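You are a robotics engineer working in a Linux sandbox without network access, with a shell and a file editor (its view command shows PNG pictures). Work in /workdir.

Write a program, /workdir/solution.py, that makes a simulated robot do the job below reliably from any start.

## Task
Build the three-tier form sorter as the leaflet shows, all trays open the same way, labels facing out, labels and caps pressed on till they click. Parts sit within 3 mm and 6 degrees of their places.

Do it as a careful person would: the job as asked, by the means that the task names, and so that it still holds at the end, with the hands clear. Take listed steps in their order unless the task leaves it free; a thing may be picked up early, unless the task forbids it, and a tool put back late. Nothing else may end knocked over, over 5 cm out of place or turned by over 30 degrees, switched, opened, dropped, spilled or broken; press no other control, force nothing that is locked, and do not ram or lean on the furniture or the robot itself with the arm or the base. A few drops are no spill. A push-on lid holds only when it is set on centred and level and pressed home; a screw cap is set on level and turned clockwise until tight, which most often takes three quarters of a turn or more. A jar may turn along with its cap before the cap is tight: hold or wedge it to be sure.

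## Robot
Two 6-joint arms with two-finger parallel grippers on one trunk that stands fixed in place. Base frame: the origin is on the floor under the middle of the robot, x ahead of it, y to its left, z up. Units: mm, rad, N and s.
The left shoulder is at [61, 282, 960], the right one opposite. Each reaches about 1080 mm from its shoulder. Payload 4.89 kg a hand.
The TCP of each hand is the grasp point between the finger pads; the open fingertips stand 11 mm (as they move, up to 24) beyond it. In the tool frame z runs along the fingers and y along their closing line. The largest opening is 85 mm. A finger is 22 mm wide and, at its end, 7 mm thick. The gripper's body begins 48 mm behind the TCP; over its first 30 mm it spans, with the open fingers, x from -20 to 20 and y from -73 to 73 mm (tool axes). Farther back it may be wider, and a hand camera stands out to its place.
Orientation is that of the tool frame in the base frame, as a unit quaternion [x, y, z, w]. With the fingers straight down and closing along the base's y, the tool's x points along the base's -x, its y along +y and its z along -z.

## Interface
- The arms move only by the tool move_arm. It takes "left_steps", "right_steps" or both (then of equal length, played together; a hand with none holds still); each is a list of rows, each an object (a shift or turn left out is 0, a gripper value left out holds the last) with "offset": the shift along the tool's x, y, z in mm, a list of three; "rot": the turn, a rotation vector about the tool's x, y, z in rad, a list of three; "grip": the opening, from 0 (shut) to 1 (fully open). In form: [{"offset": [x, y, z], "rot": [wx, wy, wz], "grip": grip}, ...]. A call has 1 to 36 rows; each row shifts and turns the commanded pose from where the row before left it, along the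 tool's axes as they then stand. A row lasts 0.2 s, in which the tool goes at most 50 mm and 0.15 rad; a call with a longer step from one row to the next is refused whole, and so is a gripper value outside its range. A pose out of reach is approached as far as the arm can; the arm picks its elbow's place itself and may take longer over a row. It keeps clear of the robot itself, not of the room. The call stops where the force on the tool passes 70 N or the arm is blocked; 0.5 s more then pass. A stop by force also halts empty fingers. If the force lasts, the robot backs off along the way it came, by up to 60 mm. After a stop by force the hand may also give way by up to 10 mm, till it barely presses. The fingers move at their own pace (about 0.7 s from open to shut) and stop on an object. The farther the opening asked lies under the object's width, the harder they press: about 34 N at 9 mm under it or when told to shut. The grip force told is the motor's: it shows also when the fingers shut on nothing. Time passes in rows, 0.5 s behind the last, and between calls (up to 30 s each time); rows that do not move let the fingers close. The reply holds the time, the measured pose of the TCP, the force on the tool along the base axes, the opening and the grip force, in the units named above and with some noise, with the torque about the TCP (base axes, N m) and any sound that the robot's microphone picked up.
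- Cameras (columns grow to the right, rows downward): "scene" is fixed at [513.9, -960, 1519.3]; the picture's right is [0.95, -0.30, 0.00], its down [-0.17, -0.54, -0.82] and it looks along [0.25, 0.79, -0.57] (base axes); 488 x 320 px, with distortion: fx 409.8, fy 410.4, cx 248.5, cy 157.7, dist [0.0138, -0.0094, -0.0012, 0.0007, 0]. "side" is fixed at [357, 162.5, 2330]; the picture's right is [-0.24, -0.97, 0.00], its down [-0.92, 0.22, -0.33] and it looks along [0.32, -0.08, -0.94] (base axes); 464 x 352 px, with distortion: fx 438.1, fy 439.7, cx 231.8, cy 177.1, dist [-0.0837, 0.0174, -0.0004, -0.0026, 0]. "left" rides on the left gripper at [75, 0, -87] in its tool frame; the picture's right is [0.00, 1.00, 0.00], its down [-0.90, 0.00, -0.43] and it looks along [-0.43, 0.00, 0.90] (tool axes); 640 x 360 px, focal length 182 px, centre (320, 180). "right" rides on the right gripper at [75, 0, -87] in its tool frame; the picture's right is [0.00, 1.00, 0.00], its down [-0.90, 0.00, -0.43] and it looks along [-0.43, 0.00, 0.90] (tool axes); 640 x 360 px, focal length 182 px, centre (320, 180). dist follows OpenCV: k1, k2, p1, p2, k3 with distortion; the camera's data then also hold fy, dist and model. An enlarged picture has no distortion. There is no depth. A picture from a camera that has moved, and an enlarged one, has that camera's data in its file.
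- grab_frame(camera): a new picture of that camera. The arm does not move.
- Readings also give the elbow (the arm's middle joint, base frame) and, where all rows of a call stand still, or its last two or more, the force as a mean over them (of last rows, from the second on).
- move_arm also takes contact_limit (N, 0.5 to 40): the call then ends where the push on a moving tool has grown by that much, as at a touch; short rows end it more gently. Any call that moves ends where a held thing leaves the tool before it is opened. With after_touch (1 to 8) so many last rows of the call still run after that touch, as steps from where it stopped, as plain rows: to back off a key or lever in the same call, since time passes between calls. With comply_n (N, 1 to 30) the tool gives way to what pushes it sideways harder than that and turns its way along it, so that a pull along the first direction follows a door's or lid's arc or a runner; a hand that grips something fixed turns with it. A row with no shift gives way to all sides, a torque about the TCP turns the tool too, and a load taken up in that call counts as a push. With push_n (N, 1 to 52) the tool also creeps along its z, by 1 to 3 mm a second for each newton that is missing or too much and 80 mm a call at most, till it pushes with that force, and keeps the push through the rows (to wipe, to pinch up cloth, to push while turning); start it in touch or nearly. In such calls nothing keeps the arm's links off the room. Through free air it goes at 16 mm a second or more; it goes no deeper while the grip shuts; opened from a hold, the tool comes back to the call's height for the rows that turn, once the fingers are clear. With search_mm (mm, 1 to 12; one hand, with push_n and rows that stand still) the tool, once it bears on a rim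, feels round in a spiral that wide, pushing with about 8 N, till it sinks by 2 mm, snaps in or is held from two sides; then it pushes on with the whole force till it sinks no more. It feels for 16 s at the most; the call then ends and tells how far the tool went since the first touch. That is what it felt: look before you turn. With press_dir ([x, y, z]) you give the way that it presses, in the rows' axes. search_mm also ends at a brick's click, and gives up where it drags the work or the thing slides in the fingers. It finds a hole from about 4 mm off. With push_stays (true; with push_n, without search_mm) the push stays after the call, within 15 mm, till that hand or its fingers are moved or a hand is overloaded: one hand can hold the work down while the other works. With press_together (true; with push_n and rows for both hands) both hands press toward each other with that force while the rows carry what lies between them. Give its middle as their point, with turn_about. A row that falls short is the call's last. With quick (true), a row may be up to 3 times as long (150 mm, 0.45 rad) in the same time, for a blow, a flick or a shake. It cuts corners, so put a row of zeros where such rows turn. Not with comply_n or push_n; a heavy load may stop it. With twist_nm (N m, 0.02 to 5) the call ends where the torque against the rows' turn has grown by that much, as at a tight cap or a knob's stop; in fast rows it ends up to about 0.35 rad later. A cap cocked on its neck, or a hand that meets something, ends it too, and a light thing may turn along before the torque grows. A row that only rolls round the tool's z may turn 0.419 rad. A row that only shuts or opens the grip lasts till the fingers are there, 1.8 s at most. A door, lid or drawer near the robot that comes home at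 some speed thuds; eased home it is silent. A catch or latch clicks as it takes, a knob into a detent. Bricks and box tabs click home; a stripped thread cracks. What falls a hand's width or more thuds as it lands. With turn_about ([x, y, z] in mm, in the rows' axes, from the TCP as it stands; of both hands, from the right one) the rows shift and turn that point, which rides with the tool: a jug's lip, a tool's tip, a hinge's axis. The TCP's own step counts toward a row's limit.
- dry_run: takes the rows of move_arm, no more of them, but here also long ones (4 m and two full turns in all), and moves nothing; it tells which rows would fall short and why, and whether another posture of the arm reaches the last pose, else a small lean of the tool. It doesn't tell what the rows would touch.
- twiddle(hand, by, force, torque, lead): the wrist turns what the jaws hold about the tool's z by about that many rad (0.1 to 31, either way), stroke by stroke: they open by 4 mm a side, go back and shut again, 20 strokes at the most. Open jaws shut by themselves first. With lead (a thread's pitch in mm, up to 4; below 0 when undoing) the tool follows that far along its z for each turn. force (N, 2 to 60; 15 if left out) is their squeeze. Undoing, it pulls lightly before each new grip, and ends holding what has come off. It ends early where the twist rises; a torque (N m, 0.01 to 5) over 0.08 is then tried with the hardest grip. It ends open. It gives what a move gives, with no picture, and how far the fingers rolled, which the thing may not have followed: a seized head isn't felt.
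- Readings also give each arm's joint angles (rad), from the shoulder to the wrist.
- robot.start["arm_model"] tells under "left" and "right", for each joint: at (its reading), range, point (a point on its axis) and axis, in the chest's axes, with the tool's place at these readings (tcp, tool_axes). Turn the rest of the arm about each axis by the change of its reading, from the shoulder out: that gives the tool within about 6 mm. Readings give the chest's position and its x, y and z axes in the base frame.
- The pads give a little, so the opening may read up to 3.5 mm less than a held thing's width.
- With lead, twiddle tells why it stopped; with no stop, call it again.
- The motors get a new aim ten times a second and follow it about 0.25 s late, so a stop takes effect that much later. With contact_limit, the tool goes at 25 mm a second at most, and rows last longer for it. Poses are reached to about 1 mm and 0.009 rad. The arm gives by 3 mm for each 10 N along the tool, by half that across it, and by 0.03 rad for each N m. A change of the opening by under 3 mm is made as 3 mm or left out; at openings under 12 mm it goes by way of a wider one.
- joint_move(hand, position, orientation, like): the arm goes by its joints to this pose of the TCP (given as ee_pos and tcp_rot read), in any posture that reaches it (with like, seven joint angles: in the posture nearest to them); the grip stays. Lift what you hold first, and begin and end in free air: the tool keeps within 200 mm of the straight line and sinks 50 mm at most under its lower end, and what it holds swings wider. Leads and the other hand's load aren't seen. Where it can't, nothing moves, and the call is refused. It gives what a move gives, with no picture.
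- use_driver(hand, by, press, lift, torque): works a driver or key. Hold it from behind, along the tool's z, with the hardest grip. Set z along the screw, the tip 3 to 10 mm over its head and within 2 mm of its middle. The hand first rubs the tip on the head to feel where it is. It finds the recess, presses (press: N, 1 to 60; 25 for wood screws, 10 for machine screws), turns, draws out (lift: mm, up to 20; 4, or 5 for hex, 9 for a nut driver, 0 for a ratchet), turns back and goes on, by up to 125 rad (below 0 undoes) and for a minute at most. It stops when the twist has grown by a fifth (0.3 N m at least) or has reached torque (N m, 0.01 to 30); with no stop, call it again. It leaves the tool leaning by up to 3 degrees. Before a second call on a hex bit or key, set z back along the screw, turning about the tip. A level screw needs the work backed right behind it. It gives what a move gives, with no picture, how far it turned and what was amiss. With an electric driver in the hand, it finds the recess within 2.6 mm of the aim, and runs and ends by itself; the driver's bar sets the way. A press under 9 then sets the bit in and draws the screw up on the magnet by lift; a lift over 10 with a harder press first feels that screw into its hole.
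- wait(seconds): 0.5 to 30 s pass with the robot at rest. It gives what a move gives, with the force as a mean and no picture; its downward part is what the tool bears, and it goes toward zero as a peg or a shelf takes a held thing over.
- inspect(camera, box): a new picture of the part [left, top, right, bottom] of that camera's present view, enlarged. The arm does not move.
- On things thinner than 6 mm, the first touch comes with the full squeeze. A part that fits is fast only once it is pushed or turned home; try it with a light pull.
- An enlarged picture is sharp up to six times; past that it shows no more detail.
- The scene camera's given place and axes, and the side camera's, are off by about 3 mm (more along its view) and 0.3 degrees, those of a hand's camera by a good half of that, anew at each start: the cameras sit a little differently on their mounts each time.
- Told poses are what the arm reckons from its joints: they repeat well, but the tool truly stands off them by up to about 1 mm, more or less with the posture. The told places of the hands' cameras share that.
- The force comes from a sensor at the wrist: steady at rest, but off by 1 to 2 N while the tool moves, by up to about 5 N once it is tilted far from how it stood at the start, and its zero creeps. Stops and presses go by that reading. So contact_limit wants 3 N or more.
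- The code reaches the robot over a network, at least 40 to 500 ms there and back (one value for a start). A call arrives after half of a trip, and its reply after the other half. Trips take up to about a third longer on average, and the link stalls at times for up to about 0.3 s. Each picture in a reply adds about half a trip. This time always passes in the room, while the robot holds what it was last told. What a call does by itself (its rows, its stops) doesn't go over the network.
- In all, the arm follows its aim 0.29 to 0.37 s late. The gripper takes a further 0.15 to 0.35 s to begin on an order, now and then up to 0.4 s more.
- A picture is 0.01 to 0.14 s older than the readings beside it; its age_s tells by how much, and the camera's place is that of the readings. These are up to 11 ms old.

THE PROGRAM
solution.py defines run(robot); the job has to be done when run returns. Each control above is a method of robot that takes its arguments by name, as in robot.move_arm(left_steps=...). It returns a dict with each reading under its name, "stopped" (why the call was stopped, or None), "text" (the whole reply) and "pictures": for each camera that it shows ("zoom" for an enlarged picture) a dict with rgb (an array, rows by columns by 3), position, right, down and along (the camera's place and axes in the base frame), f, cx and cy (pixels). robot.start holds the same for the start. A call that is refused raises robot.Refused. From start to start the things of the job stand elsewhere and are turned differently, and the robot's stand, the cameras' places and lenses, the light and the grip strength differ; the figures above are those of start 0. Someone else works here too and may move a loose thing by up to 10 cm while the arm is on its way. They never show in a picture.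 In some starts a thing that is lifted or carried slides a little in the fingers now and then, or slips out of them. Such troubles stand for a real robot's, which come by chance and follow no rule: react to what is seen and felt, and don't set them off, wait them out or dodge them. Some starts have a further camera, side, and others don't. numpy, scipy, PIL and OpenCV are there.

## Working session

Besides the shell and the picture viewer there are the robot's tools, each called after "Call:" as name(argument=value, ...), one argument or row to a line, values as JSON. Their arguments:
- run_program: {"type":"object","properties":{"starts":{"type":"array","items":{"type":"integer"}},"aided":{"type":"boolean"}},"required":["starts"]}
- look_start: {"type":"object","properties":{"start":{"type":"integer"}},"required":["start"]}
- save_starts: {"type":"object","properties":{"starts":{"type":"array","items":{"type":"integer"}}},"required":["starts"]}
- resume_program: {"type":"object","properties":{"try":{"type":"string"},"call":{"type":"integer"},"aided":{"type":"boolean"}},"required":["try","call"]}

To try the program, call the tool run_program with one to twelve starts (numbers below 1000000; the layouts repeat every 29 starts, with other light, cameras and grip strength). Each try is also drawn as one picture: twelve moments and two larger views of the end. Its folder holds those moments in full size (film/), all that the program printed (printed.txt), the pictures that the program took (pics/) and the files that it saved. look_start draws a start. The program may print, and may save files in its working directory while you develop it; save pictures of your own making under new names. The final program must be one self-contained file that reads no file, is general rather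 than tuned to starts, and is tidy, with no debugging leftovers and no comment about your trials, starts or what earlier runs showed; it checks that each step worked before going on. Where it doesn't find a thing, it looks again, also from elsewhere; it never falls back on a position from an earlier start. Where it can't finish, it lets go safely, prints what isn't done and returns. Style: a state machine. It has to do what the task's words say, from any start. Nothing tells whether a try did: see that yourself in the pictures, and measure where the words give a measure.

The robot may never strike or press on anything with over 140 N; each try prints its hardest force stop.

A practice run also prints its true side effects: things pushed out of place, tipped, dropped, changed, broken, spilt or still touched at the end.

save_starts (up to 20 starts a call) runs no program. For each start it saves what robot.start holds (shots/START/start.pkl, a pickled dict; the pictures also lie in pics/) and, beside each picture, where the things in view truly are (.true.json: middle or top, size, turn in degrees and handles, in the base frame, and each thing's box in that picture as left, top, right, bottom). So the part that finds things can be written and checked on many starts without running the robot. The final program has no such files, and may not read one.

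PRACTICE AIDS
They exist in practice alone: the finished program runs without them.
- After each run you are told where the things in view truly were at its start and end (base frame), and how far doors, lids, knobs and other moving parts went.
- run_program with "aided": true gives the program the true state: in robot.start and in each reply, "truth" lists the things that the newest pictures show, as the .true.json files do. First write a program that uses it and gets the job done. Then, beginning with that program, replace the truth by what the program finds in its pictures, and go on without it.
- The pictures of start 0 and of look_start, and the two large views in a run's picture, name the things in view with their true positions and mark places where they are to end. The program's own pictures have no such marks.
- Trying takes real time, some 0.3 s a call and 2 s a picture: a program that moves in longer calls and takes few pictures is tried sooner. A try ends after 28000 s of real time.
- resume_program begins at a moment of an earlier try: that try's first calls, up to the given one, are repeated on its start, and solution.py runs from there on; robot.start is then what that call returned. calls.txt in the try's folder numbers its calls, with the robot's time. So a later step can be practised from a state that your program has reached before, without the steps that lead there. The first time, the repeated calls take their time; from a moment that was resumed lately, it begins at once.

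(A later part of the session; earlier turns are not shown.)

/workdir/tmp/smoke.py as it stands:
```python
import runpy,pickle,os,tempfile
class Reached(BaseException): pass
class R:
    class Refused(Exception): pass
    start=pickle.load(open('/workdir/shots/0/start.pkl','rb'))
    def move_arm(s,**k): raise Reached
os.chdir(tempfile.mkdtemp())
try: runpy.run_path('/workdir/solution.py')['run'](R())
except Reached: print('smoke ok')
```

```bash
cd /workdir && ls && ls dev tmp | head -100 && wc dev/*.py && cat mk.sh
```

```text
dev
mk.sh
old
pics
runs
shots
solution.py
start0
tmp
dev:
a_math.py
b_shape.py
base0.py
c_view.py
d_parts.py
e1.py
e2.py
e3.py
e4.py
e5.py
e6.py
e7.py
e8.py
e_kinds.py
f_find.py
g_arm.py
h_bench.py
i_plan.py
j_eyes.py
k_work.py
x_rig.py
z_dev.py

tmp:
a.png
b.png
ba.pkl
ba.py
c.py
ck.py
fake.py
fing.py
hit.pkl
hs.py
k.py
kv.py
lg.sh
lib.py
m1.py
meas.py
mont.py
mount.pkl
o.txt
o0.txt
o1.txt
ortho.py
p1.py
p2.py
p3.py
p4.py
reach.py
sh.py
sheet.py
side_0.png
side_12.png
side_18.png
side_24.png
side_6.png
smoke.py
sub.py
t.py
t1.py
t10.py
t11.py
t12.py
t13.py
t14.py
t15.py
t16.py
t17.py
t18.py
t19.py
t2.py
t20.py
t21.py
t22.py
t23.py
t24.py
t25.py
t25_0.pkl
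t25_1.pkl
t26.py
t27.py
t28.py
t29.py
t3.py
t30.py
t31.py
t32.pkl
t32.py
t4.py
t5.py
t6.py
t7.py
t8.py
t9.py
tr.py
tri.py
x1.py
   172    801   6069 dev/a_math.py
   115    800   6176 dev/b_shape.py
    41    106   1990 dev/base0.py
   238   1497  11411 dev/c_view.py
   102    791   4947 dev/d_parts.py
    28     32   1016 dev/e1.py
    25     61   1106 dev/e2.py
     6      7    201 dev/e3.py
    28     56   1261 dev/e4.py
    36     87   2086 dev/e5.py
    29    105   2214 dev/e6.py
    34    121   2520 dev/e7.py
    21     69   1136 dev/e8.py
   101    821   5422 dev/e_kinds.py
   427   2868  22764 dev/f_find.py
   178   1091   9382 dev/g_arm.py
   136    847   6890 dev/h_bench.py
   317   2258  18283 dev/i_plan.py
   379   2494  21017 dev/j_eyes.py
   379   1945  18138 dev/k_work.py
    71    235   4196 dev/x_rig.py
    89    639   5279 dev/z_dev.py
  2952  17731 153504 total
#!/bin/bash
# mk.sh [checkpoint|-] [experiment file]
cd /workdir; cat dev/[a-w]_*.py dev/z_dev.py > solution.py
R="None"; [ -n "$1" ] && [ "$1" != "-" ] && R="'/workdir/$1'"
echo "RESUME = $R" >> solution.py
[ -n "$2" ] && cat $2 >> solution.py
python3 -m pyflakes solution.py 2>/dev/null; python3 -c "import ast;ast.parse(open('solution.py').read())" && wc -l solution.py
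[ "$R" = None ] && python3 tmp/smoke.py
```

```bash
cd /workdir && cat dev/i_plan.py
```

```text
# ---------------------------------------------------------------- planning

Move = collections.namedtuple("Move", "arm pick hold width spare risk place final")
SPARE = 7
HEADROOM = 58.0
SLIDE = 18.0
REGRIP = 3.0
TOOL_AXES = np.array([turn(turn(Z * heading)[:, 0] * tilt) @ turn(Z * roll) @ DOWN
                      for tilt, count in ((0, 1), (0.3, 6), (0.6, 10), (0.9, 12))
                      for heading in np.arange(count) * 2 * np.pi / count
                      for roll in np.arange(12) * np.pi / 6])


def raised(poses, by):
    """Tool poses drawn back upward within the plane of their finger pads."""
    closing = poses[..., :3, 1]
    poses = poses.copy()
    poses[..., :3, 3] += by * unit(Z - closing * closing[..., 2:])
    return poses


class Planner:
    """Chooses holds, routes and places to look from."""

    def __init__(self, bench, arms):
        self.bench, self.arms = bench, arms
        self.misses = []

    def other(self, arm):
        return self.arms[1 - self.arms.index(arm)]

    def reach_costs(self, arm, tools, bodies):
        """How awkward each tool pose is for the arm; infinite where it can't stand or rise."""
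        q, room = arm.posture(tools)
        room = np.minimum(room, arm.posture(frame(Z * HEADROOM) @ tools)[1])
        costs = np.where(room > 0.04, 2 * np.exp(-np.maximum(room, 0) / 0.12), np.inf)
        able = np.isfinite(costs)
        if able.any():
            body = hand_balls(30)[hand_balls(30)[:, 3] > 14]
            above = np.hstack([placed(tools[able], body[:, :3]) + share * HEADROOM * Z for share in (0.5, 1)])
            gap = np.minimum(clearance(*arm.link_balls(q[able]), bodies, 30.0),
                             3 * clearance(above, np.tile(body[:, 3], 2) + 2, bodies, 10.0))
            across = np.maximum(-arm.kinematics.side * tools[able, 1, 3], 0) / 250
            costs[able] += np.where(gap > 0, 0.5 - gap / 60 + across, np.inf)
        return costs

    def hand_costs(self, tools, widths, bodies, spare, margin):
        """How cramped, steep and hard to watch each hold is, whichever arm takes it."""
        gaps = np.full(len(tools), -9.0)
        for width in np.unique(widths):
            balls = grip_balls(int(width), spare)
            near = np.flatnonzero((widths == width) & (tools[:, 2, 2] < -0.2))
            lowest = (tools[near, 2, :3] @ balls[:, :3].T - balls[:, 3]).min(1) + tools[near, 2, 3]
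            near = near[lowest > TABLE_HEIGHT + margin]
            if len(near):
                gaps[near] = clearance(placed(tools[near], balls[:, :3]), balls[:, 3], bodies, 10.0)
        tilt = np.arccos(np.clip(-tools[:, 2, 2], -1, 1))
        sight = np.arccos(np.clip(-tools[:, 2, :3] @ unit((-75, 0, 100)), -1, 1))
        costs = 2.5 * np.exp(-np.maximum(gaps, 0) / 2.5) + 0.8 * tilt ** 2 + (sight - 0.55) ** 2
        return np.where(gaps > margin, costs, np.inf)

    def hold_costs(self, kind, pose, holds, widths, bodies, spare=SPARE, margin=1.2):
        """The cost (arm, hold) of holding a part that lies so, and the tool's pose for each."""
        tools = ((pose @ kind.turns)[:, None] @ holds).reshape(-1, 4, 4)
        hand = self.hand_costs(tools, np.tile(np.rint(widths), len(kind.turns)), bodies, spare, margin)
        costs, able = np.full((len(self.arms), len(tools)), np.inf), np.isfinite(hand)
        if able.any():
            for row, arm in zip(costs, self.arms):
                row[able] = hand[able] + self.reach_costs(arm, tools[able], bodies)
        costs = costs.reshape(len(self.arms), len(kind.turns), len(holds))
        return costs.min(1), pose @ kind.turns[costs.argmin(1)] @ holds

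    def first_costs(self, part, pose, spare):
        """The cost (arm, hold) of each way to pick a part up, and the tool's pose for each."""
        kind = part.kind
        costs, picks = self.hold_costs(kind, pose, kind.holds, kind.widths, self.bench.obstacles(part), spare)
        for miss in self.misses:
            costs += 3 * (np.abs(picks - miss) < frame((6, 6, 6), 0.15) + 0.01).all((2, 3))
        return costs + kind.costs, picks

    def stages(self, part, rests):
        """Poses in which the part may be laid down to be taken anew."""
        spots, found = self.bench.clearings(part), []
        for y in (300, 60, -250) if len(spots) else ():
            spot = spots[np.hypot(spots[:, 0] - 620, 0.5 * (spots[:, 1] - y)).argmin()]
            found += [flat_frame(*spot, yaw) @ rest for rest in rests
                      for yaw in yaw_of(self.bench.table) + np.arange(12) * np.pi / 6]
        return found

    def plan(self, part, goal, fall=0.0):
        """The first move of the cheapest way to bring a part to its goal, or None.

        Where the direct way is poor, the part may be laid down and taken anew, several times over.
        It may then be let go so far above the surface as the fall says.
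        """
        kind, bodies = part.kind, self.bench.obstacles(part)
        first, picks = self.first_costs(part, part.pose, SPARE)
        last = to_go = self.hold_costs(kind, goal, kind.holds, kind.widths, bodies)[0]
        rests = [shifted(rest, fall * Z) for rest in kind.rests]
        stages = self.stages(part, rests) if (first + last).min() > 7 and part.shape.size < 100 else []
        if stages:
            costs = np.array([self.hold_costs(kind, stage, kind.holds, kind.widths, bodies)[0]
                              for stage in stages])
            for _ in range(3):
                onward = (costs + kind.costs + to_go).min((1, 2)) + REGRIP
                by_way = costs + onward[:, None, None]
                to_go = np.minimum(last, by_way.min(0))
        a, h = np.unravel_index((first + to_go).argmin(), first.shape)
        note("plan", part.name, first[a, h], to_go[a, h], (first + last).min(), kind.costs[h])
        if not np.isfinite(first[a, h] + to_go[a, h]):
            return None
        final = last[a, h] <= to_go[a, h]
        return Move(self.arms[a], picks[a, h], inverse(part.pose) @ picks[a, h], kind.widths[h], SPARE,
                    first[a, h], goal if final else stages[by_way[:, a, h].argmin()], final)

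    def fishing(self, part):
        """A rough move that only takes a part out into the open, or None.

        The fingers shut on it as it lies, so it may turn between them.
        """
        kind, middle, moves = part.kind, part.pose[:3, 3], []
        if part in self.bench.caps:
            options = [(frame(middle + Z), 17, 0.0)]
        else:
            options = [(frame(middle, turn(Z * skew) @ part.pose[:3, :3]), SPARE + round(35 * abs(skew)),
                        6 * abs(skew)) for skew in (0, -0.25, 0.25, -0.5, 0.5)]
        for pose, spare, penalty in options:
            costs, picks = self.first_costs(part, pose, spare)
            a, h = np.unravel_index((costs + kind.costs).argmin(), costs.shape)
            if np.isfinite(costs[a, h]):
                moves.append(Move(self.arms[a], picks[a, h], inverse(pose) @ picks[a, h], kind.widths[h],
                                  spare, costs[a, h] + penalty, None, False))
        note("fishing", part.name, *[move.risk for move in moves])
        return min(moves, key=lambda move: move.risk, default=None)

    def meeting(self, giver, goal):
        """How the other hand may take the giver's load over in the air: the giver's pose and a Move."""
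        part, taker = giver.load, self.other(giver)
        kind, bodies = part.kind, self.bench.obstacles(part)
        last = self.hold_costs(kind, goal, kind.holds, kind.widths, bodies)[0][self.arms.index(taker)]
        theirs, mine = hand_balls(round(giver.opening) + 10), hand_balls(30)
        best = (np.inf,)
        for h, flip in itertools.product(np.flatnonzero(np.isfinite(last)), kind.turns):
            hold = flip @ kind.holds[h]
            apart = np.linalg.norm(apply(hold, mine[:, :3])[:, None] - apply(giver.hold, theirs[:, :3]), axis=2)
            spread = angle_between(hold[:3, 2], giver.hold[:3, 2])
            if (apart - mine[:, 3:] - theirs[:, 3]).min() < 10 or spread < 1.1:
                continue
            R = axes_from(-Z, giver.kinematics.side * Y) @ axes_from(
                hold[:3, 2] + giver.hold[:3, 2], hold[:3, 2] - giver.hold[:3, 2]).T
            for back in (60, 140):
                pose = frame(self.bench.trays[0].pose[:3, 3] + (-back, 0, 270), R)
                cost = last[h] + kind.costs[h] + sum(self.reach_costs(arm, (pose @ grasp)[None], bodies)[0]
                                                     for arm, grasp in ((giver, giver.hold), (taker, hold)))
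                if cost < best[0]:
                    best = cost, pose @ giver.hold, Move(taker, pose @ hold, hold, kind.widths[h], 26, cost, goal, True)
        if not np.isfinite(best[0]):
            raise Setback(f"no way is found to hand the {part.name} over")
        return best[1:]

    def dragging(self, part):
        """How shut fingertips may bear on a cornered part and draw it out: arm, pose and way; or None."""
        bodies, middle = self.bench.obstacles(part), apply(part.pose, part.shape.middle)
        ways = np.array([turn(Z * angle)[:, 0] for angle in np.arange(16) * np.pi / 8])
        walls = [body for body in bodies if body[1] is not self.bench.table]
        room = sum(clearance((middle + step * ways + height * Z)[:, None], 0.0, walls, 12 + height)
                   for step in (8, 16, 30) for height in (0, 20, 100))
        way = ways[room.argmax()]
        for lead in (0, 4, 8):
            column = middle + np.arange(40, -1, -0.5)[:, None] * Z
            top = column[np.argmax(part.shape.distance(apply(inverse(part.pose), column)) < 0)]
            found = self.pressing(top + lead * way, bodies)
            if found is not None:
                return (*found, way)
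        return None

    def placing(self, arm, places):
        """The best of these places for the arm's load, turned as suits the hold; or None."""
        part, k = arm.load, self.arms.index(arm)
        bodies, best = self.bench.obstacles(part), (np.inf, None)
        for place in places:
            costs, tools = self.hold_costs(part.kind, place, arm.hold[None], [arm.opening], bodies, margin=-0.5)
            if costs[k, 0] < best[0]:
                best = costs[k, 0], tools[k, 0] @ inverse(arm.hold)
        return best[1]

    def laying(self, arm, like):
        """A pose in the open for the arm's load, leaning as in the pose given; or None."""
        balls = arm.hand_balls()
        lowest = (apply(like @ arm.hold, balls[:, :3])[:, 2] - balls[:, 3]).min()
        return self.placing(arm, self.stages(arm.load, [frame(Z * (like[2, 3] - lowest + 1), like[:3, :3])]))

    def spare(self, tool, width, bodies, most):
        """How much wider than a part the fingers can stand at this pose."""
        spares = [spare for spare in (36, 24, 16, 11, SPARE) if spare <= most]
        gaps = [clearance(placed(tool[None], balls[:, :3]), balls[:, 3], bodies, 3.0)[0]
                for balls in (grip_balls(round(width), spare) for spare in spares)]
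        return next(spare for spare, gap in zip(spares, gaps) if gap >= gaps[-1] - 0.1)

    def gaps(self, arm, tools, balls):
        """The least gap of the arm, its hand and its load to all else, for each tool pose.

        A load wants more room below it, since it may slide down in the fingers.
        """
        q, room = arm.posture(tools)
        bodies, other = self.bench.obstacles(arm.load), self.other(arm)
        hand = placed(tools, balls[:, :3])
        links, radii = arm.link_balls(q)
        gaps = np.minimum(clearance(hand, balls[:, 3], bodies, 30.0), clearance(links, radii, bodies, 30.0) + 10)
        load = hand[:, balls[:, 3] == 0]
        if load.size:
            gaps = np.minimum(gaps, np.maximum(clearance(load - SLIDE * Z, 0.0, bodies, 30.0), 0) + 5)
        theirs, their_radii = other.link_balls(other.kinematics.solve(other.pose)[0])
        coarse = hand_balls(round(other.opening))[::4]
        theirs = np.vstack([theirs[0], apply(other.pose, coarse[:, :3])])
        their_radii = np.append(their_radii, coarse[:, 3] + 15)
        mine, radii = np.hstack([links, hand[:, ::3]]), np.append(radii, balls[::3, 3] + 10)
        apart = np.linalg.norm(mine[:, :, None] - theirs, axis=3) - radii[:, None] - their_radii
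        least = min(arm.posture(arm.pose[None])[1][0] - 0.02, 0.0)
        return np.where(room > least, np.minimum(gaps, apart.min((1, 2))), -100.0)

    def legs(self, arm, A, B):
        """The straight way from one pose to another, if the arm can follow it, else the joints' way."""
        distance, angle = gap_between(A, B)
        shares = np.linspace(0, 1, 2 + int(max(distance / 15, angle / 0.06)))
        straight = np.array([blend(A, B, share) for share in shares])
        q, room = arm.kinematics.solve(straight)
        if room.min() >= min(room[0], room[-1], 0.1) - 0.02 and np.abs(np.diff(q, axis=0)).max() < 0.2:
            return straight
        shares = np.linspace(0, 1, 2 + int(np.abs(q[-1] - q[0]).sum() / 0.05))
        curved = arm.kinematics.links(q[0] + shares[:, None] * (q[-1] - q[0]))[0]
        curved[0], curved[-1] = A, B
        return curved

    def route(self, arm, goal, opening=None):
        """Legs from where the arm stands to the goal that keep clear of all that is known."""
        start, balls = arm.pose, arm.hand_balls()
        if opening is not None:
            balls = np.vstack([balls, hand_balls(round(opening))])
        ends = np.maximum(self.gaps(arm, np.array([start, goal]), balls), (-25, 0))
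        best, margin = None, -3.0
        for ways in self._ways(arm, start, goal):
            if len(ways) > 2 and arm.kinematics.solve(ways[1:-1])[1].min() < 0.02:
                continue
            legs = [self.legs(arm, a, b) for a, b in zip(ways, ways[1:])]
            tools = np.concatenate(legs)
            away = [np.linalg.norm(tools[:, :3, 3] - end[:3, 3], axis=1) for end in (start, goal)]
            needed = np.minimum(18, np.minimum(ends[0] + 0.15 * away[0], ends[1] + 0.15 * away[1]) - 1)
            gaps = self.gaps(arm, tools[1:], balls)
            worst = (np.where(gaps > 10, np.maximum(gaps - needed[1:], -2), gaps - needed[1:])).min()
            if worst >= 0:
                return legs
            if worst > margin:
                best, margin = legs, worst
        if best is None:
            raise Setback(f"the {arm.hand} arm finds no free way")
        return best

    def _ways(self, arm, start, goal):
        """Corners for routes, the likeliest first."""
        def over(pose, level, back):
            inward = unit((arm.kinematics.base - pose[:3, 3]) * (1, 1, 0))
            return shifted(pose, max(level - pose[2, 3], 0) * Z + back * inward)

        yield [start, goal]
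        low = min(start[2, 3], goal[2, 3])
        for back in (0, 45, 110):
            for level in low + np.array([45, 90, 140, 200, 260, 330]):
                lifted = [over(pose, level, back * (level > pose[2, 3])) for pose in (start, goal)]
                yield [start] + [up for up, end in zip(lifted, (start, goal)) if up[2, 3] > end[2, 3]] + [goal]
        for level in (0, 80, 160):
            for y in (200, 330, 60):
                middle = frame((520, arm.kinematics.side * y, TABLE_HEIGHT + 330), blend(start, goal, 0.5)[:3, :3])
                yield [start, over(start, start[2, 3] + level + 1, 0.3 * level), middle,
                       over(goal, goal[2, 3] + level + 1, 0.3 * level), goal]

    def vantage(self, arm, point, distance, merit, bodies):
        """A tool pose whose camera shows the point, from a direction that has merit; or None."""
        ways = np.array([turn(Z * heading) @ (math.sin(slant), 0, math.cos(slant))
                         for slant, count in ((0, 1), (0.3, 8), (0.6, 16), (0.85, 16))
                         for heading in np.arange(count) * 2 * np.pi / count])
        worth = np.array([merit(way) if in_sight(point[None], point + 400 * way, bodies)[0] else -np.inf
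                          for way in ways])
        camera = arm.camera(np.eye(4))
        sight = -(ways @ TOOL_AXES) @ camera[:3, :3]
        across, down = (sight[..., k] / np.maximum(sight[..., 2], 1e-3) for k in (0, 1))
        axes, way = np.nonzero((np.abs(across) < 0.8) & (down > -0.65) & (down < -0.08) & np.isfinite(worth))
        tools = np.tile(np.eye(4), (len(way), 1, 1))
        tools[:, :3, :3] = TOOL_AXES[axes]
        tools[:, :3, 3] = point + distance * ways[way] - TOOL_AXES[axes] @ camera[:3, 3]
        q, room = arm.kinematics.solve(tools)
        effort = np.abs(q - arm.kinematics.solve(arm.pose)[0]).max(1, initial=0)
        order = np.argsort(0.25 * effort + 0.15 * np.abs(across[axes, way]) - worth[way])
        order = order[room[order] > 0.1]
        for first in range(0, min(len(order), 600), 60):
            batch = tools[order[first:first + 60]]
            free = self.gaps(arm, batch, arm.hand_balls()) > 20
            if free.any():
                return batch[free.argmax()]
        return None

    def pressing(self, point, bodies):
        """The arm and the pose with which shut fingertips best bear on a point from above, or None."""
        R = np.array([turn(Z * heading) @ turn(X * tilt) @ DOWN for heading in np.arange(24) * np.pi / 12
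                      for tilt in (0, -0.2, 0.2, -0.35, 0.35, -0.5, 0.5, -0.65, 0.65, -0.8, 0.8)])
        tips = np.column_stack([np.zeros(len(R)), -6 * np.sign(R[:, 2, 1].round(3)), np.full(len(R), finger_tip(0))])
        tools, balls = np.tile(np.eye(4), (len(R), 1, 1)), hand_balls(0)
        tools[:, :3, :3], tools[:, :3, 3] = R, point - np.einsum("nij,nj->ni", R, tips)
        gaps = clearance(placed(tools, balls[:, :3]), balls[:, 3], bodies, 12.0)
        cramp = np.where(gaps > 1.5, 2 - gaps / 6, np.inf) + 3 * (1 - R[:, 2, 2] ** 2)
        costs = np.array([cramp + self.reach_costs(arm, tools, bodies) + np.linalg.norm(arm.pose[:3, 3] - point) / 800
                          + 0.1 * np.abs(arm.kinematics.solve(tools)[0] - arm.kinematics.solve(arm.pose)[0]).max(1)
                          for arm in self.arms])
        a, k = np.unravel_index(costs.argmin(), costs.shape)
        return (self.arms[a], tools[k]) if np.isfinite(costs[a, k]) else None
```

```bash
cd /workdir && cat dev/k_work.py
```

```text
# ------------------------------------------------------- the state machine

HOVER = 45.0
MOST_SETBACKS, MOST_MOVES, MOST_LOOKS, MOST_SEARCHES = 12, 14, 30, 3
NUDGES = [(0, 0, 0), (0, 0, 0), (1.3, 0, 0), (-1.3, 0, 0), (0, 1.5, 0), (0, -1.5, 0)]
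CLICK_FORCES, SEATING_FORCES = (18, 30, 42, 52, 52), (15,)


class Builder:
    """Works through the leaflet. Each state is a method that returns the next state."""

    def __init__(self, robot):
        self.setbacks = Setback, robot.Refused, ValueError, cv2.error
        self.bench = Bench()
        self.arms = [Arm(robot, hand) for hand in HANDS]
        self.planner = Planner(self.bench, self.arms)
        self.eyes = Eyes(self.bench, self.arms, self.planner)
        self.todo = list(self.bench.steps)
        self.count = collections.Counter()
        self.part = self.move = self.origin = self.place = None
        self.felt_home = False

    def run(self, state):
        while state is not None:
            checkpoint(self, state)
            try:
                state = state()
            except self.setbacks as setback:
                print(f"Setback: {setback}")
                note("SETBACK", setback, "" if isinstance(setback, Setback) else __import__("traceback").format_exc())
                self.count["setbacks"] += 1
                state = self.recover if self.count["setbacks"] <= MOST_SETBACKS else self.give_up

    def survey(self):
        self.eyes.survey(self.count["setbacks"])
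        self.bench.trays[0].seat = np.eye(4)
        self.count.clear()
        return self.choose

    def choose(self):
        """Picks the part for the next step, a stray one first, and what is to be done with it."""
        if not self.todo:
            return self.finish
        if self.count["moves"] > MOST_MOVES or self.count["looks"] > MOST_LOOKS:
            return self.give_up
        bench, step = self.bench, self.todo[0]
        goal = bench.goal(step)
        loose = sorted((part for part in step.choices if part.seat is None), key=lambda part: not part.stray)
        known = [part for part in loose if part.pose is not None]
        for part in loose:
            part.homes["seat"] = goal
            if part.pose is None and (not known or (part.stray and not self.count["searches"])):
                self.part = part
                return self.search if self.count["searches"] < MOST_SEARCHES else self.give_up
        aside = goal[:3, 3] + 4 * (goal[1, 3] - bench.trays[0].pose[1, 3]) * Y
        for self.part in sorted(known, key=lambda part: (not part.stray, np.linalg.norm(part.pose[:3, 3] - aside))):
            state = self.next_for(self.part, goal)
            if state is not None:
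                return state
        for part in known:
            part.sure = False
        raise Setback(f"no way is found to take the {step.name}")

    def next_for(self, part, goal):
        """The state that brings this part nearer to its goal, or None."""
        planner = self.planner
        if not part.sure:
            return self.examine
        if not part.doubtful and self.in_seat(part, goal):
            self.felt_home = False
            return self.press
        move = None if part.doubtful else planner.plan(part, goal) or planner.plan(part, goal, 4.0)
        if move is None or move.risk > 4:
            for other in self.bench.things():
                if not other.sure and gap_between(other.pose, part.pose)[0] < 50 + other.shape.size:
                    self.part = other
                    return self.examine
            if move is None or not part.laid_out:
                rough = planner.fishing(part)
                if move is None or (rough is not None and rough.risk < move.risk - 2.5):
                    move = rough
        if move is None or (move.risk > 7.5 and self.count["moves"] > 2):
            if self.count["drags"] < 4 and planner.dragging(part) is not None:
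                return self.drag
        if move is None:
            return None
        note("move", self.todo[0].name, move.arm.hand, move.risk, move.width, move.final, move.pick, move.place)
        self.move, self.count["tries"] = move, 0
        self.count["moves"] += 1
        return self.fetch

    def in_seat(self, part, goal):
        """Whether the part is in its seat, or on its way down into it."""
        offsets = part.offsets(goal)
        return (np.abs(offsets[:, :2]).max() < 4.5
                and -4.5 < offsets[:, 2].min() and offsets[:, 2].max() < max(part.kind.entry - 2, 7))

    def search(self):
        self.eyes.search(self.part, self.count["searches"])
        if not self.part.sure:
            self.part.stray = self.part in self.bench.trays
            self.count["searches"] += 1
        return self.choose

    def examine(self):
        self.count["looks"] += 1
        self.eyes.examine(self.part)
        return self.choose

    def drag(self):
        """Draws a part that no hold can reach a little way out of its corner."""
        part = self.part
        arm, tool, way = self.planner.dragging(part)
        self.count["drags"] += 1
        note("drag", arm.hand, tool, way)
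        if self.touch(arm, tool, 7):
            arm.push(5, 10, 24 * way)
        part.sure = False
        arm.rise(HOVER)
        return self.choose

    def fetch(self):
        """Looks at the part once more from right over it, grips it and lifts it."""
        part, move, arm = self.part, self.move, self.move.arm
        rough = move.place is None
        spare = self.planner.spare(move.pick, move.width, self.bench.obstacles(part), 24)
        opening = min(move.width + max(spare, move.spare), 85)
        part.last_seen = part.pose[:3, 3]
        self.eyes.park(self.planner.other(arm))
        self.eyes.bring(arm, raised(move.pick, HOVER), opening)
        views = [self.eyes.close_view(arm, part)]
        spin = 0.0 if part.shape.round and abs(part.pose[2, 2]) > 0.99 else min(3 / part.shape.size, 0.1)
        found = self.eyes.refit(part, views, (3, 3, 0.4, 0.005, 0.005, spin), 0.45)
        if found is None and not (part.doubtful and self.eyes.painted(part, part.pose, views) > 0.7):
            part.sure = False
            raise Setback(f"the {part.name} is not where it was")
        found = part.pose if found is None else found
        pick, part.pose, self.origin = found @ inverse(part.pose) @ move.pick, found, found
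        arm.go(raised(pick, 22))
        met = arm.feel(pick, 8) and gap_between(arm.pose, pick)[0] > 1.5
        miss = inverse(pick) @ arm.pose
        if not met:
            arm.grip(0)
        note("gripped", met, miss[:3, 3], rotvec(miss[:3, :3]), arm.opening, arm.force)
        if met or arm.opening < 1.5 or abs(arm.opening + 0.5 - move.width) > (7 if rough else 2.4):
            self.planner.misses.append(move.pick)
            part.sure = False
            arm.grip(opening)
            arm.go(raised(pick, HOVER))
            raise Setback(f"the {part.name} was not gripped as meant")
        arm.take(part, move.hold @ frame(miss[:3, 3] * (1, 0, 1), turn(Y * rotvec(miss[:3, :3]))))
        part.stray, part.clicked = True, False
        arm.rise(HOVER)
        if rough:
            return self.hand_over if part is self.bench.divider else self.lay_out
        return self.carry

    def hand_over(self):
        """Passes the part to the other hand, which takes it as its seat needs."""
        part, giver = self.part, self.move.arm
        pose, move = self.planner.meeting(giver, self.bench.goal(self.todo[0]))
        taker = move.arm
        self.eyes.bring(giver, pose)
        self.eyes.bring(taker, move.pick @ frame(-90 * Z), move.width + move.spare)
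        self.eyes.in_hand(giver, [self.eyes.close_view(giver, part)])
        pick = part.pose @ move.hold
        taker.go(pick @ frame(-30 * Z))
        met = taker.feel(pick, 6)
        if not met:
            taker.grip(0)
        note("taken", met, taker.opening, taker.force, giver.force)
        if met or abs(taker.opening - move.width) > 2:
            taker.grip(move.width + move.spare)
            taker.go(pick @ frame(-90 * Z))
            raise Setback(f"the {part.name} was not taken over")
        taker.take(part, move.hold)
        giver.load, self.move = None, move
        giver.grip(giver.opening + 12)
        giver.go(giver.pose @ frame(-90 * Z))
        return self.carry

    def carry(self):
        """Brings the part high over its place and looks how it sits in the fingers."""
        part, move, arm = self.part, self.move, self.move.arm
        self.eyes.park(self.planner.other(arm))
        self.place = self.planner.placing(arm, [self.bench.goal(self.todo[0]) if move.final else move.place])
        if self.place is None:
            return self.lay_out
        self.eyes.bring(arm, shifted(self.place, Z * min(part.kind.entry + 40, HEADROOM)) @ arm.hold)
        self.eyes.in_hand(arm, [self.eyes.close_view(arm, part, 22)])
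        if self.planner.gaps(arm, (self.place @ arm.hold)[None], hand_balls(round(arm.opening)))[0] < -2.5:
            return self.lay_out
        return self.line_up if move.final else self.set_down

    def line_up(self):
        """Finds the seat with the camera that sees the part. A tray hides it, so it is held aside."""
        part, arm, support = self.part, self.move.arm, self.todo[0].support
        tray = part in self.bench.trays
        aside = unit((part.pose - arm.pose)[:3, 3] @ part.pose[:3, 1] * part.pose[:3, 1]) * 70 + 24 * Z
        over = shifted(self.place, Z * (part.kind.entry + 12)) @ arm.hold
        arm.go(arm.reachable([shifted(over, aside - back * X) for back in range(0, 61, 10)]) if tray else over)
        found = self.eyes.line_up(arm, support, self.count["tries"] > 0)
        self.place = found @ inverse(support.pose) @ self.place
        self.bench.move_tower(found)
        for height in (36, 14) if tray else ():
            arm.go(shifted(self.place, Z * (part.kind.entry + height)) @ arm.hold)
        return self.insert

    def insert(self):
        """Lowers the part into its seat and lets go. Where it bears on the rim, it is lifted again."""
        part, arm, entry = self.part, self.move.arm, self.part.kind.entry
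        nudge = self.place[:3, :3] @ NUDGES[self.count["tries"] % len(NUDGES)]
        tool = shifted(self.place, nudge) @ arm.hold

        def height():
            return arm.pose[2, 3] - tool[2, 3]

        arm.clicked = False
        touched = arm.feel(shifted(tool, Z * (entry + 3)), 6)
        note("over", arm.pose[:3, 3] - tool[:3, 3], rotvec(arm.pose[:3, :3] @ tool[:3, :3].T), arm.force)
        touched = touched or arm.feel(shifted(tool, -8 * Z), 5)
        note("down", touched, arm.pose[:3, 3] - tool[:3, 3], rotvec(arm.pose[:3, :3] @ tool[:3, :3].T), arm.force)
        if touched and part.shape.round and entry - 4.5 < height() < entry + 2:
            arm.push(10, 3, search_mm=3)
            note("searched", arm.pose[:3, 3] - tool[:3, 3], arm.force)
        if not arm.clicked and not (touched and height() < entry - 2.5):
            arm.rise(entry + 25 - height())
            raise Setback(f"the {part.name} does not go in")
        part.clicked, self.felt_home = arm.clicked, abs(height()) < 2.5
        self.let_go(arm)
        part.pose = self.place
        return self.check

    def lay_out(self):
        """Takes the load to where it can be let go: into the open, or a large or tall part back to its rack."""
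        part, arm = self.part, self.move.arm
        self.place = None
        if part.shape.size > 50:
            self.place = self.planner.placing(arm, [part.homes.get("rack", self.origin)])
        elif part in self.bench.risers and abs(self.origin[2, 2]) > 0.95:
            self.place = self.planner.placing(arm, [self.origin])
        for like in (self.origin, part.pose):
            if self.place is None:
                self.place = self.planner.laying(arm, like)
        if self.place is None:
            raise Setback(f"no room is found for the {part.name}")
        self.planner.misses.append(self.move.pick)
        self.move = self.move._replace(place=None, final=False)
        self.eyes.bring(arm, shifted(self.place, Z * HOVER) @ arm.hold)
        return self.set_down

    def set_down(self):
        """Lowers the part till it bears, and lets go."""
        part, arm = self.part, self.move.arm
        tool, rough = self.place @ arm.hold, self.move.place is None
        touched = not rough and arm.feel(shifted(tool, 4 * Z), 6)
        touched = touched or arm.feel(shifted(tool, -12 * Z), 4)
        note("laid", touched, arm.pose[:3, 3] - tool[:3, 3], rotvec(arm.pose[:3, :3] @ tool[:3, :3].T), arm.force)
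        exact = not rough and gap_between(arm.pose, tool)[0] < 3
        self.let_go(arm)
        part.laid_out, part.last_seen = True, part.pose[:3, 3]
        if exact:
            part.pose = self.place
        part.sure = exact and not part.shape.round
        return self.choose

    def let_go(self, arm):
        part, arm.load = arm.load, None
        arm.grip(arm.opening + self.planner.spare(arm.pose, arm.opening, self.bench.obstacles(part), 16))
        arm.go(raised(arm.pose, HOVER))

    def check(self):
        """Looks whether the part sits in its seat."""
        part, goal = self.part, self.bench.goal(self.todo[0])
        arm = min(self.arms, key=lambda each: gap_between(each.pose, goal)[0])
        found = self.eyes.refit(part, [self.eyes.close_view(arm, part)], (1.5, 1.5, 2.5, 0.03, 0.03, 0.02))
        part.pose = part.pose if found is None else found
        if not part.clicked and (found is None or not self.in_seat(part, goal)):
            part.sure = False
            raise Setback(f"the {part.name} is not seen in its seat")
        if part in self.bench.labels + self.bench.caps:
            return self.tick if part.clicked else self.press
        return self.tick if self.felt_home and part.offsets(goal)[:, 2].max() < 4.5 else self.press

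    def touch(self, arm, tool, deeper):
        """Lowers the shut fingertips to a pose and a little deeper; tells whether they met something."""
        self.eyes.park(self.planner.other(arm))
        self.eyes.bring(arm, shifted(tool, 30 * Z), 0)
        arm.grip(0)
        arm.clicked = False
        return arm.feel(shifted(tool, -deeper * Z), 4)

    def press(self):
        """Presses the part home with the shut fingertips: a label or a cap ever harder, till it clicks."""
        part, goal = self.part, self.bench.goal(self.todo[0])
        clicks = part in self.bench.labels + self.bench.caps
        self.count["moves"] += 1
        if self.count["moves"] > MOST_MOVES + 3:
            return self.give_up
        corners = [(x, y, 0) for x, y in HOLES] if part in self.bench.trays else [(0, 0, 0)]
        corner = max(corners, key=lambda each: apply(part.pose, each)[2])
        top = apply(goal, corner) + Z * part.shape.most[2]
        found = self.planner.pressing(top, self.bench.obstacles(part))
        if found is None:
            raise Setback(f"no way is found to press the {part.name}")
        arm, tool = found
        touched = self.touch(arm, tool, 5)
        note("touch", arm.hand, touched, arm.pose[:3, 3] - tool[:3, 3], arm.force)
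        for force in CLICK_FORCES if clicks else SEATING_FORCES:
            if touched and not arm.clicked and not part.clicked:
                stopped = arm.push(force, 5)
                note("pushed", force, arm.pose[:3, 3] - tool[:3, 3], arm.force, arm.clicked, stopped)
        self.felt_home = touched and arm.pose[2, 3] - tool[2, 3] < 2.5
        arm.go(shifted(tool, HOVER * Z))
        part.clicked |= arm.clicked
        if not clicks:
            part.pose = goal
            return self.check
        if not part.clicked:
            part.sure = False
            raise Setback(f"the {part.name} does not click")
        return self.tick

    def tick(self):
        step = self.todo.pop(0)
        self.part.pose, self.part.seat = self.bench.goal(step), step.seat
        self.count.clear()
        self.eyes.duds = []
        print(f"Done: {step.name}")
        return self.choose

    def recover(self):
        """Takes stock after a setback and goes on from how things stand."""
        if self.bench.trays[0].seat is None:
            return self.survey
        for arm in self.arms:
            if arm.load is not None:
                arm.grip(0)
                if arm.opening < 1.5:
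                    part, arm.load = arm.load, None
                    print(f"The {part.name} has slipped out of the {arm.hand} hand")
                    part.last_seen, part.laid_out, self.count["searches"] = part.pose[:3, 3], False, 0
                    part.lose()
                    arm.rise(80)
            if np.linalg.norm(arm.force) > 12:
                arm.rise(30)
        self.count["tries"] += 1
        if self.move is None or self.move.arm.load is None:
            self.eyes.review(self.count["setbacks"] - 1)
            return self.choose
        if self.count["tries"] == 2:
            self.eyes.review(self.count["setbacks"] - 1)
        if self.move.place is None:
            return self.hand_over if self.part is self.bench.divider and self.count["tries"] < 3 else self.lay_out
        return self.carry if self.count["tries"] < len(NUDGES) else self.lay_out

    def finish(self):
        for arm in self.arms:
            self.eyes.park(arm)
        print("The sorter is built.")

    def give_up(self):
        """Puts down what is held, takes the hands away and tells what is left to do."""
        regardless = contextlib.suppress(*self.setbacks)
        for arm in self.arms:
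            with regardless:
                if arm.load is not None:
                    self.lay_out()
                    self.set_down()
            with regardless:
                if arm.load is not None:
                    arm.feel(shifted(arm.pose, (TABLE_HEIGHT - arm.pose[2, 3]) * Z), 4)
                    self.let_go(arm)
        for arm in self.arms:
            with regardless:
                self.eyes.park(arm)
        print("Not done:", ", ".join(step.name for step in self.todo) or "the hands are not clear")
```

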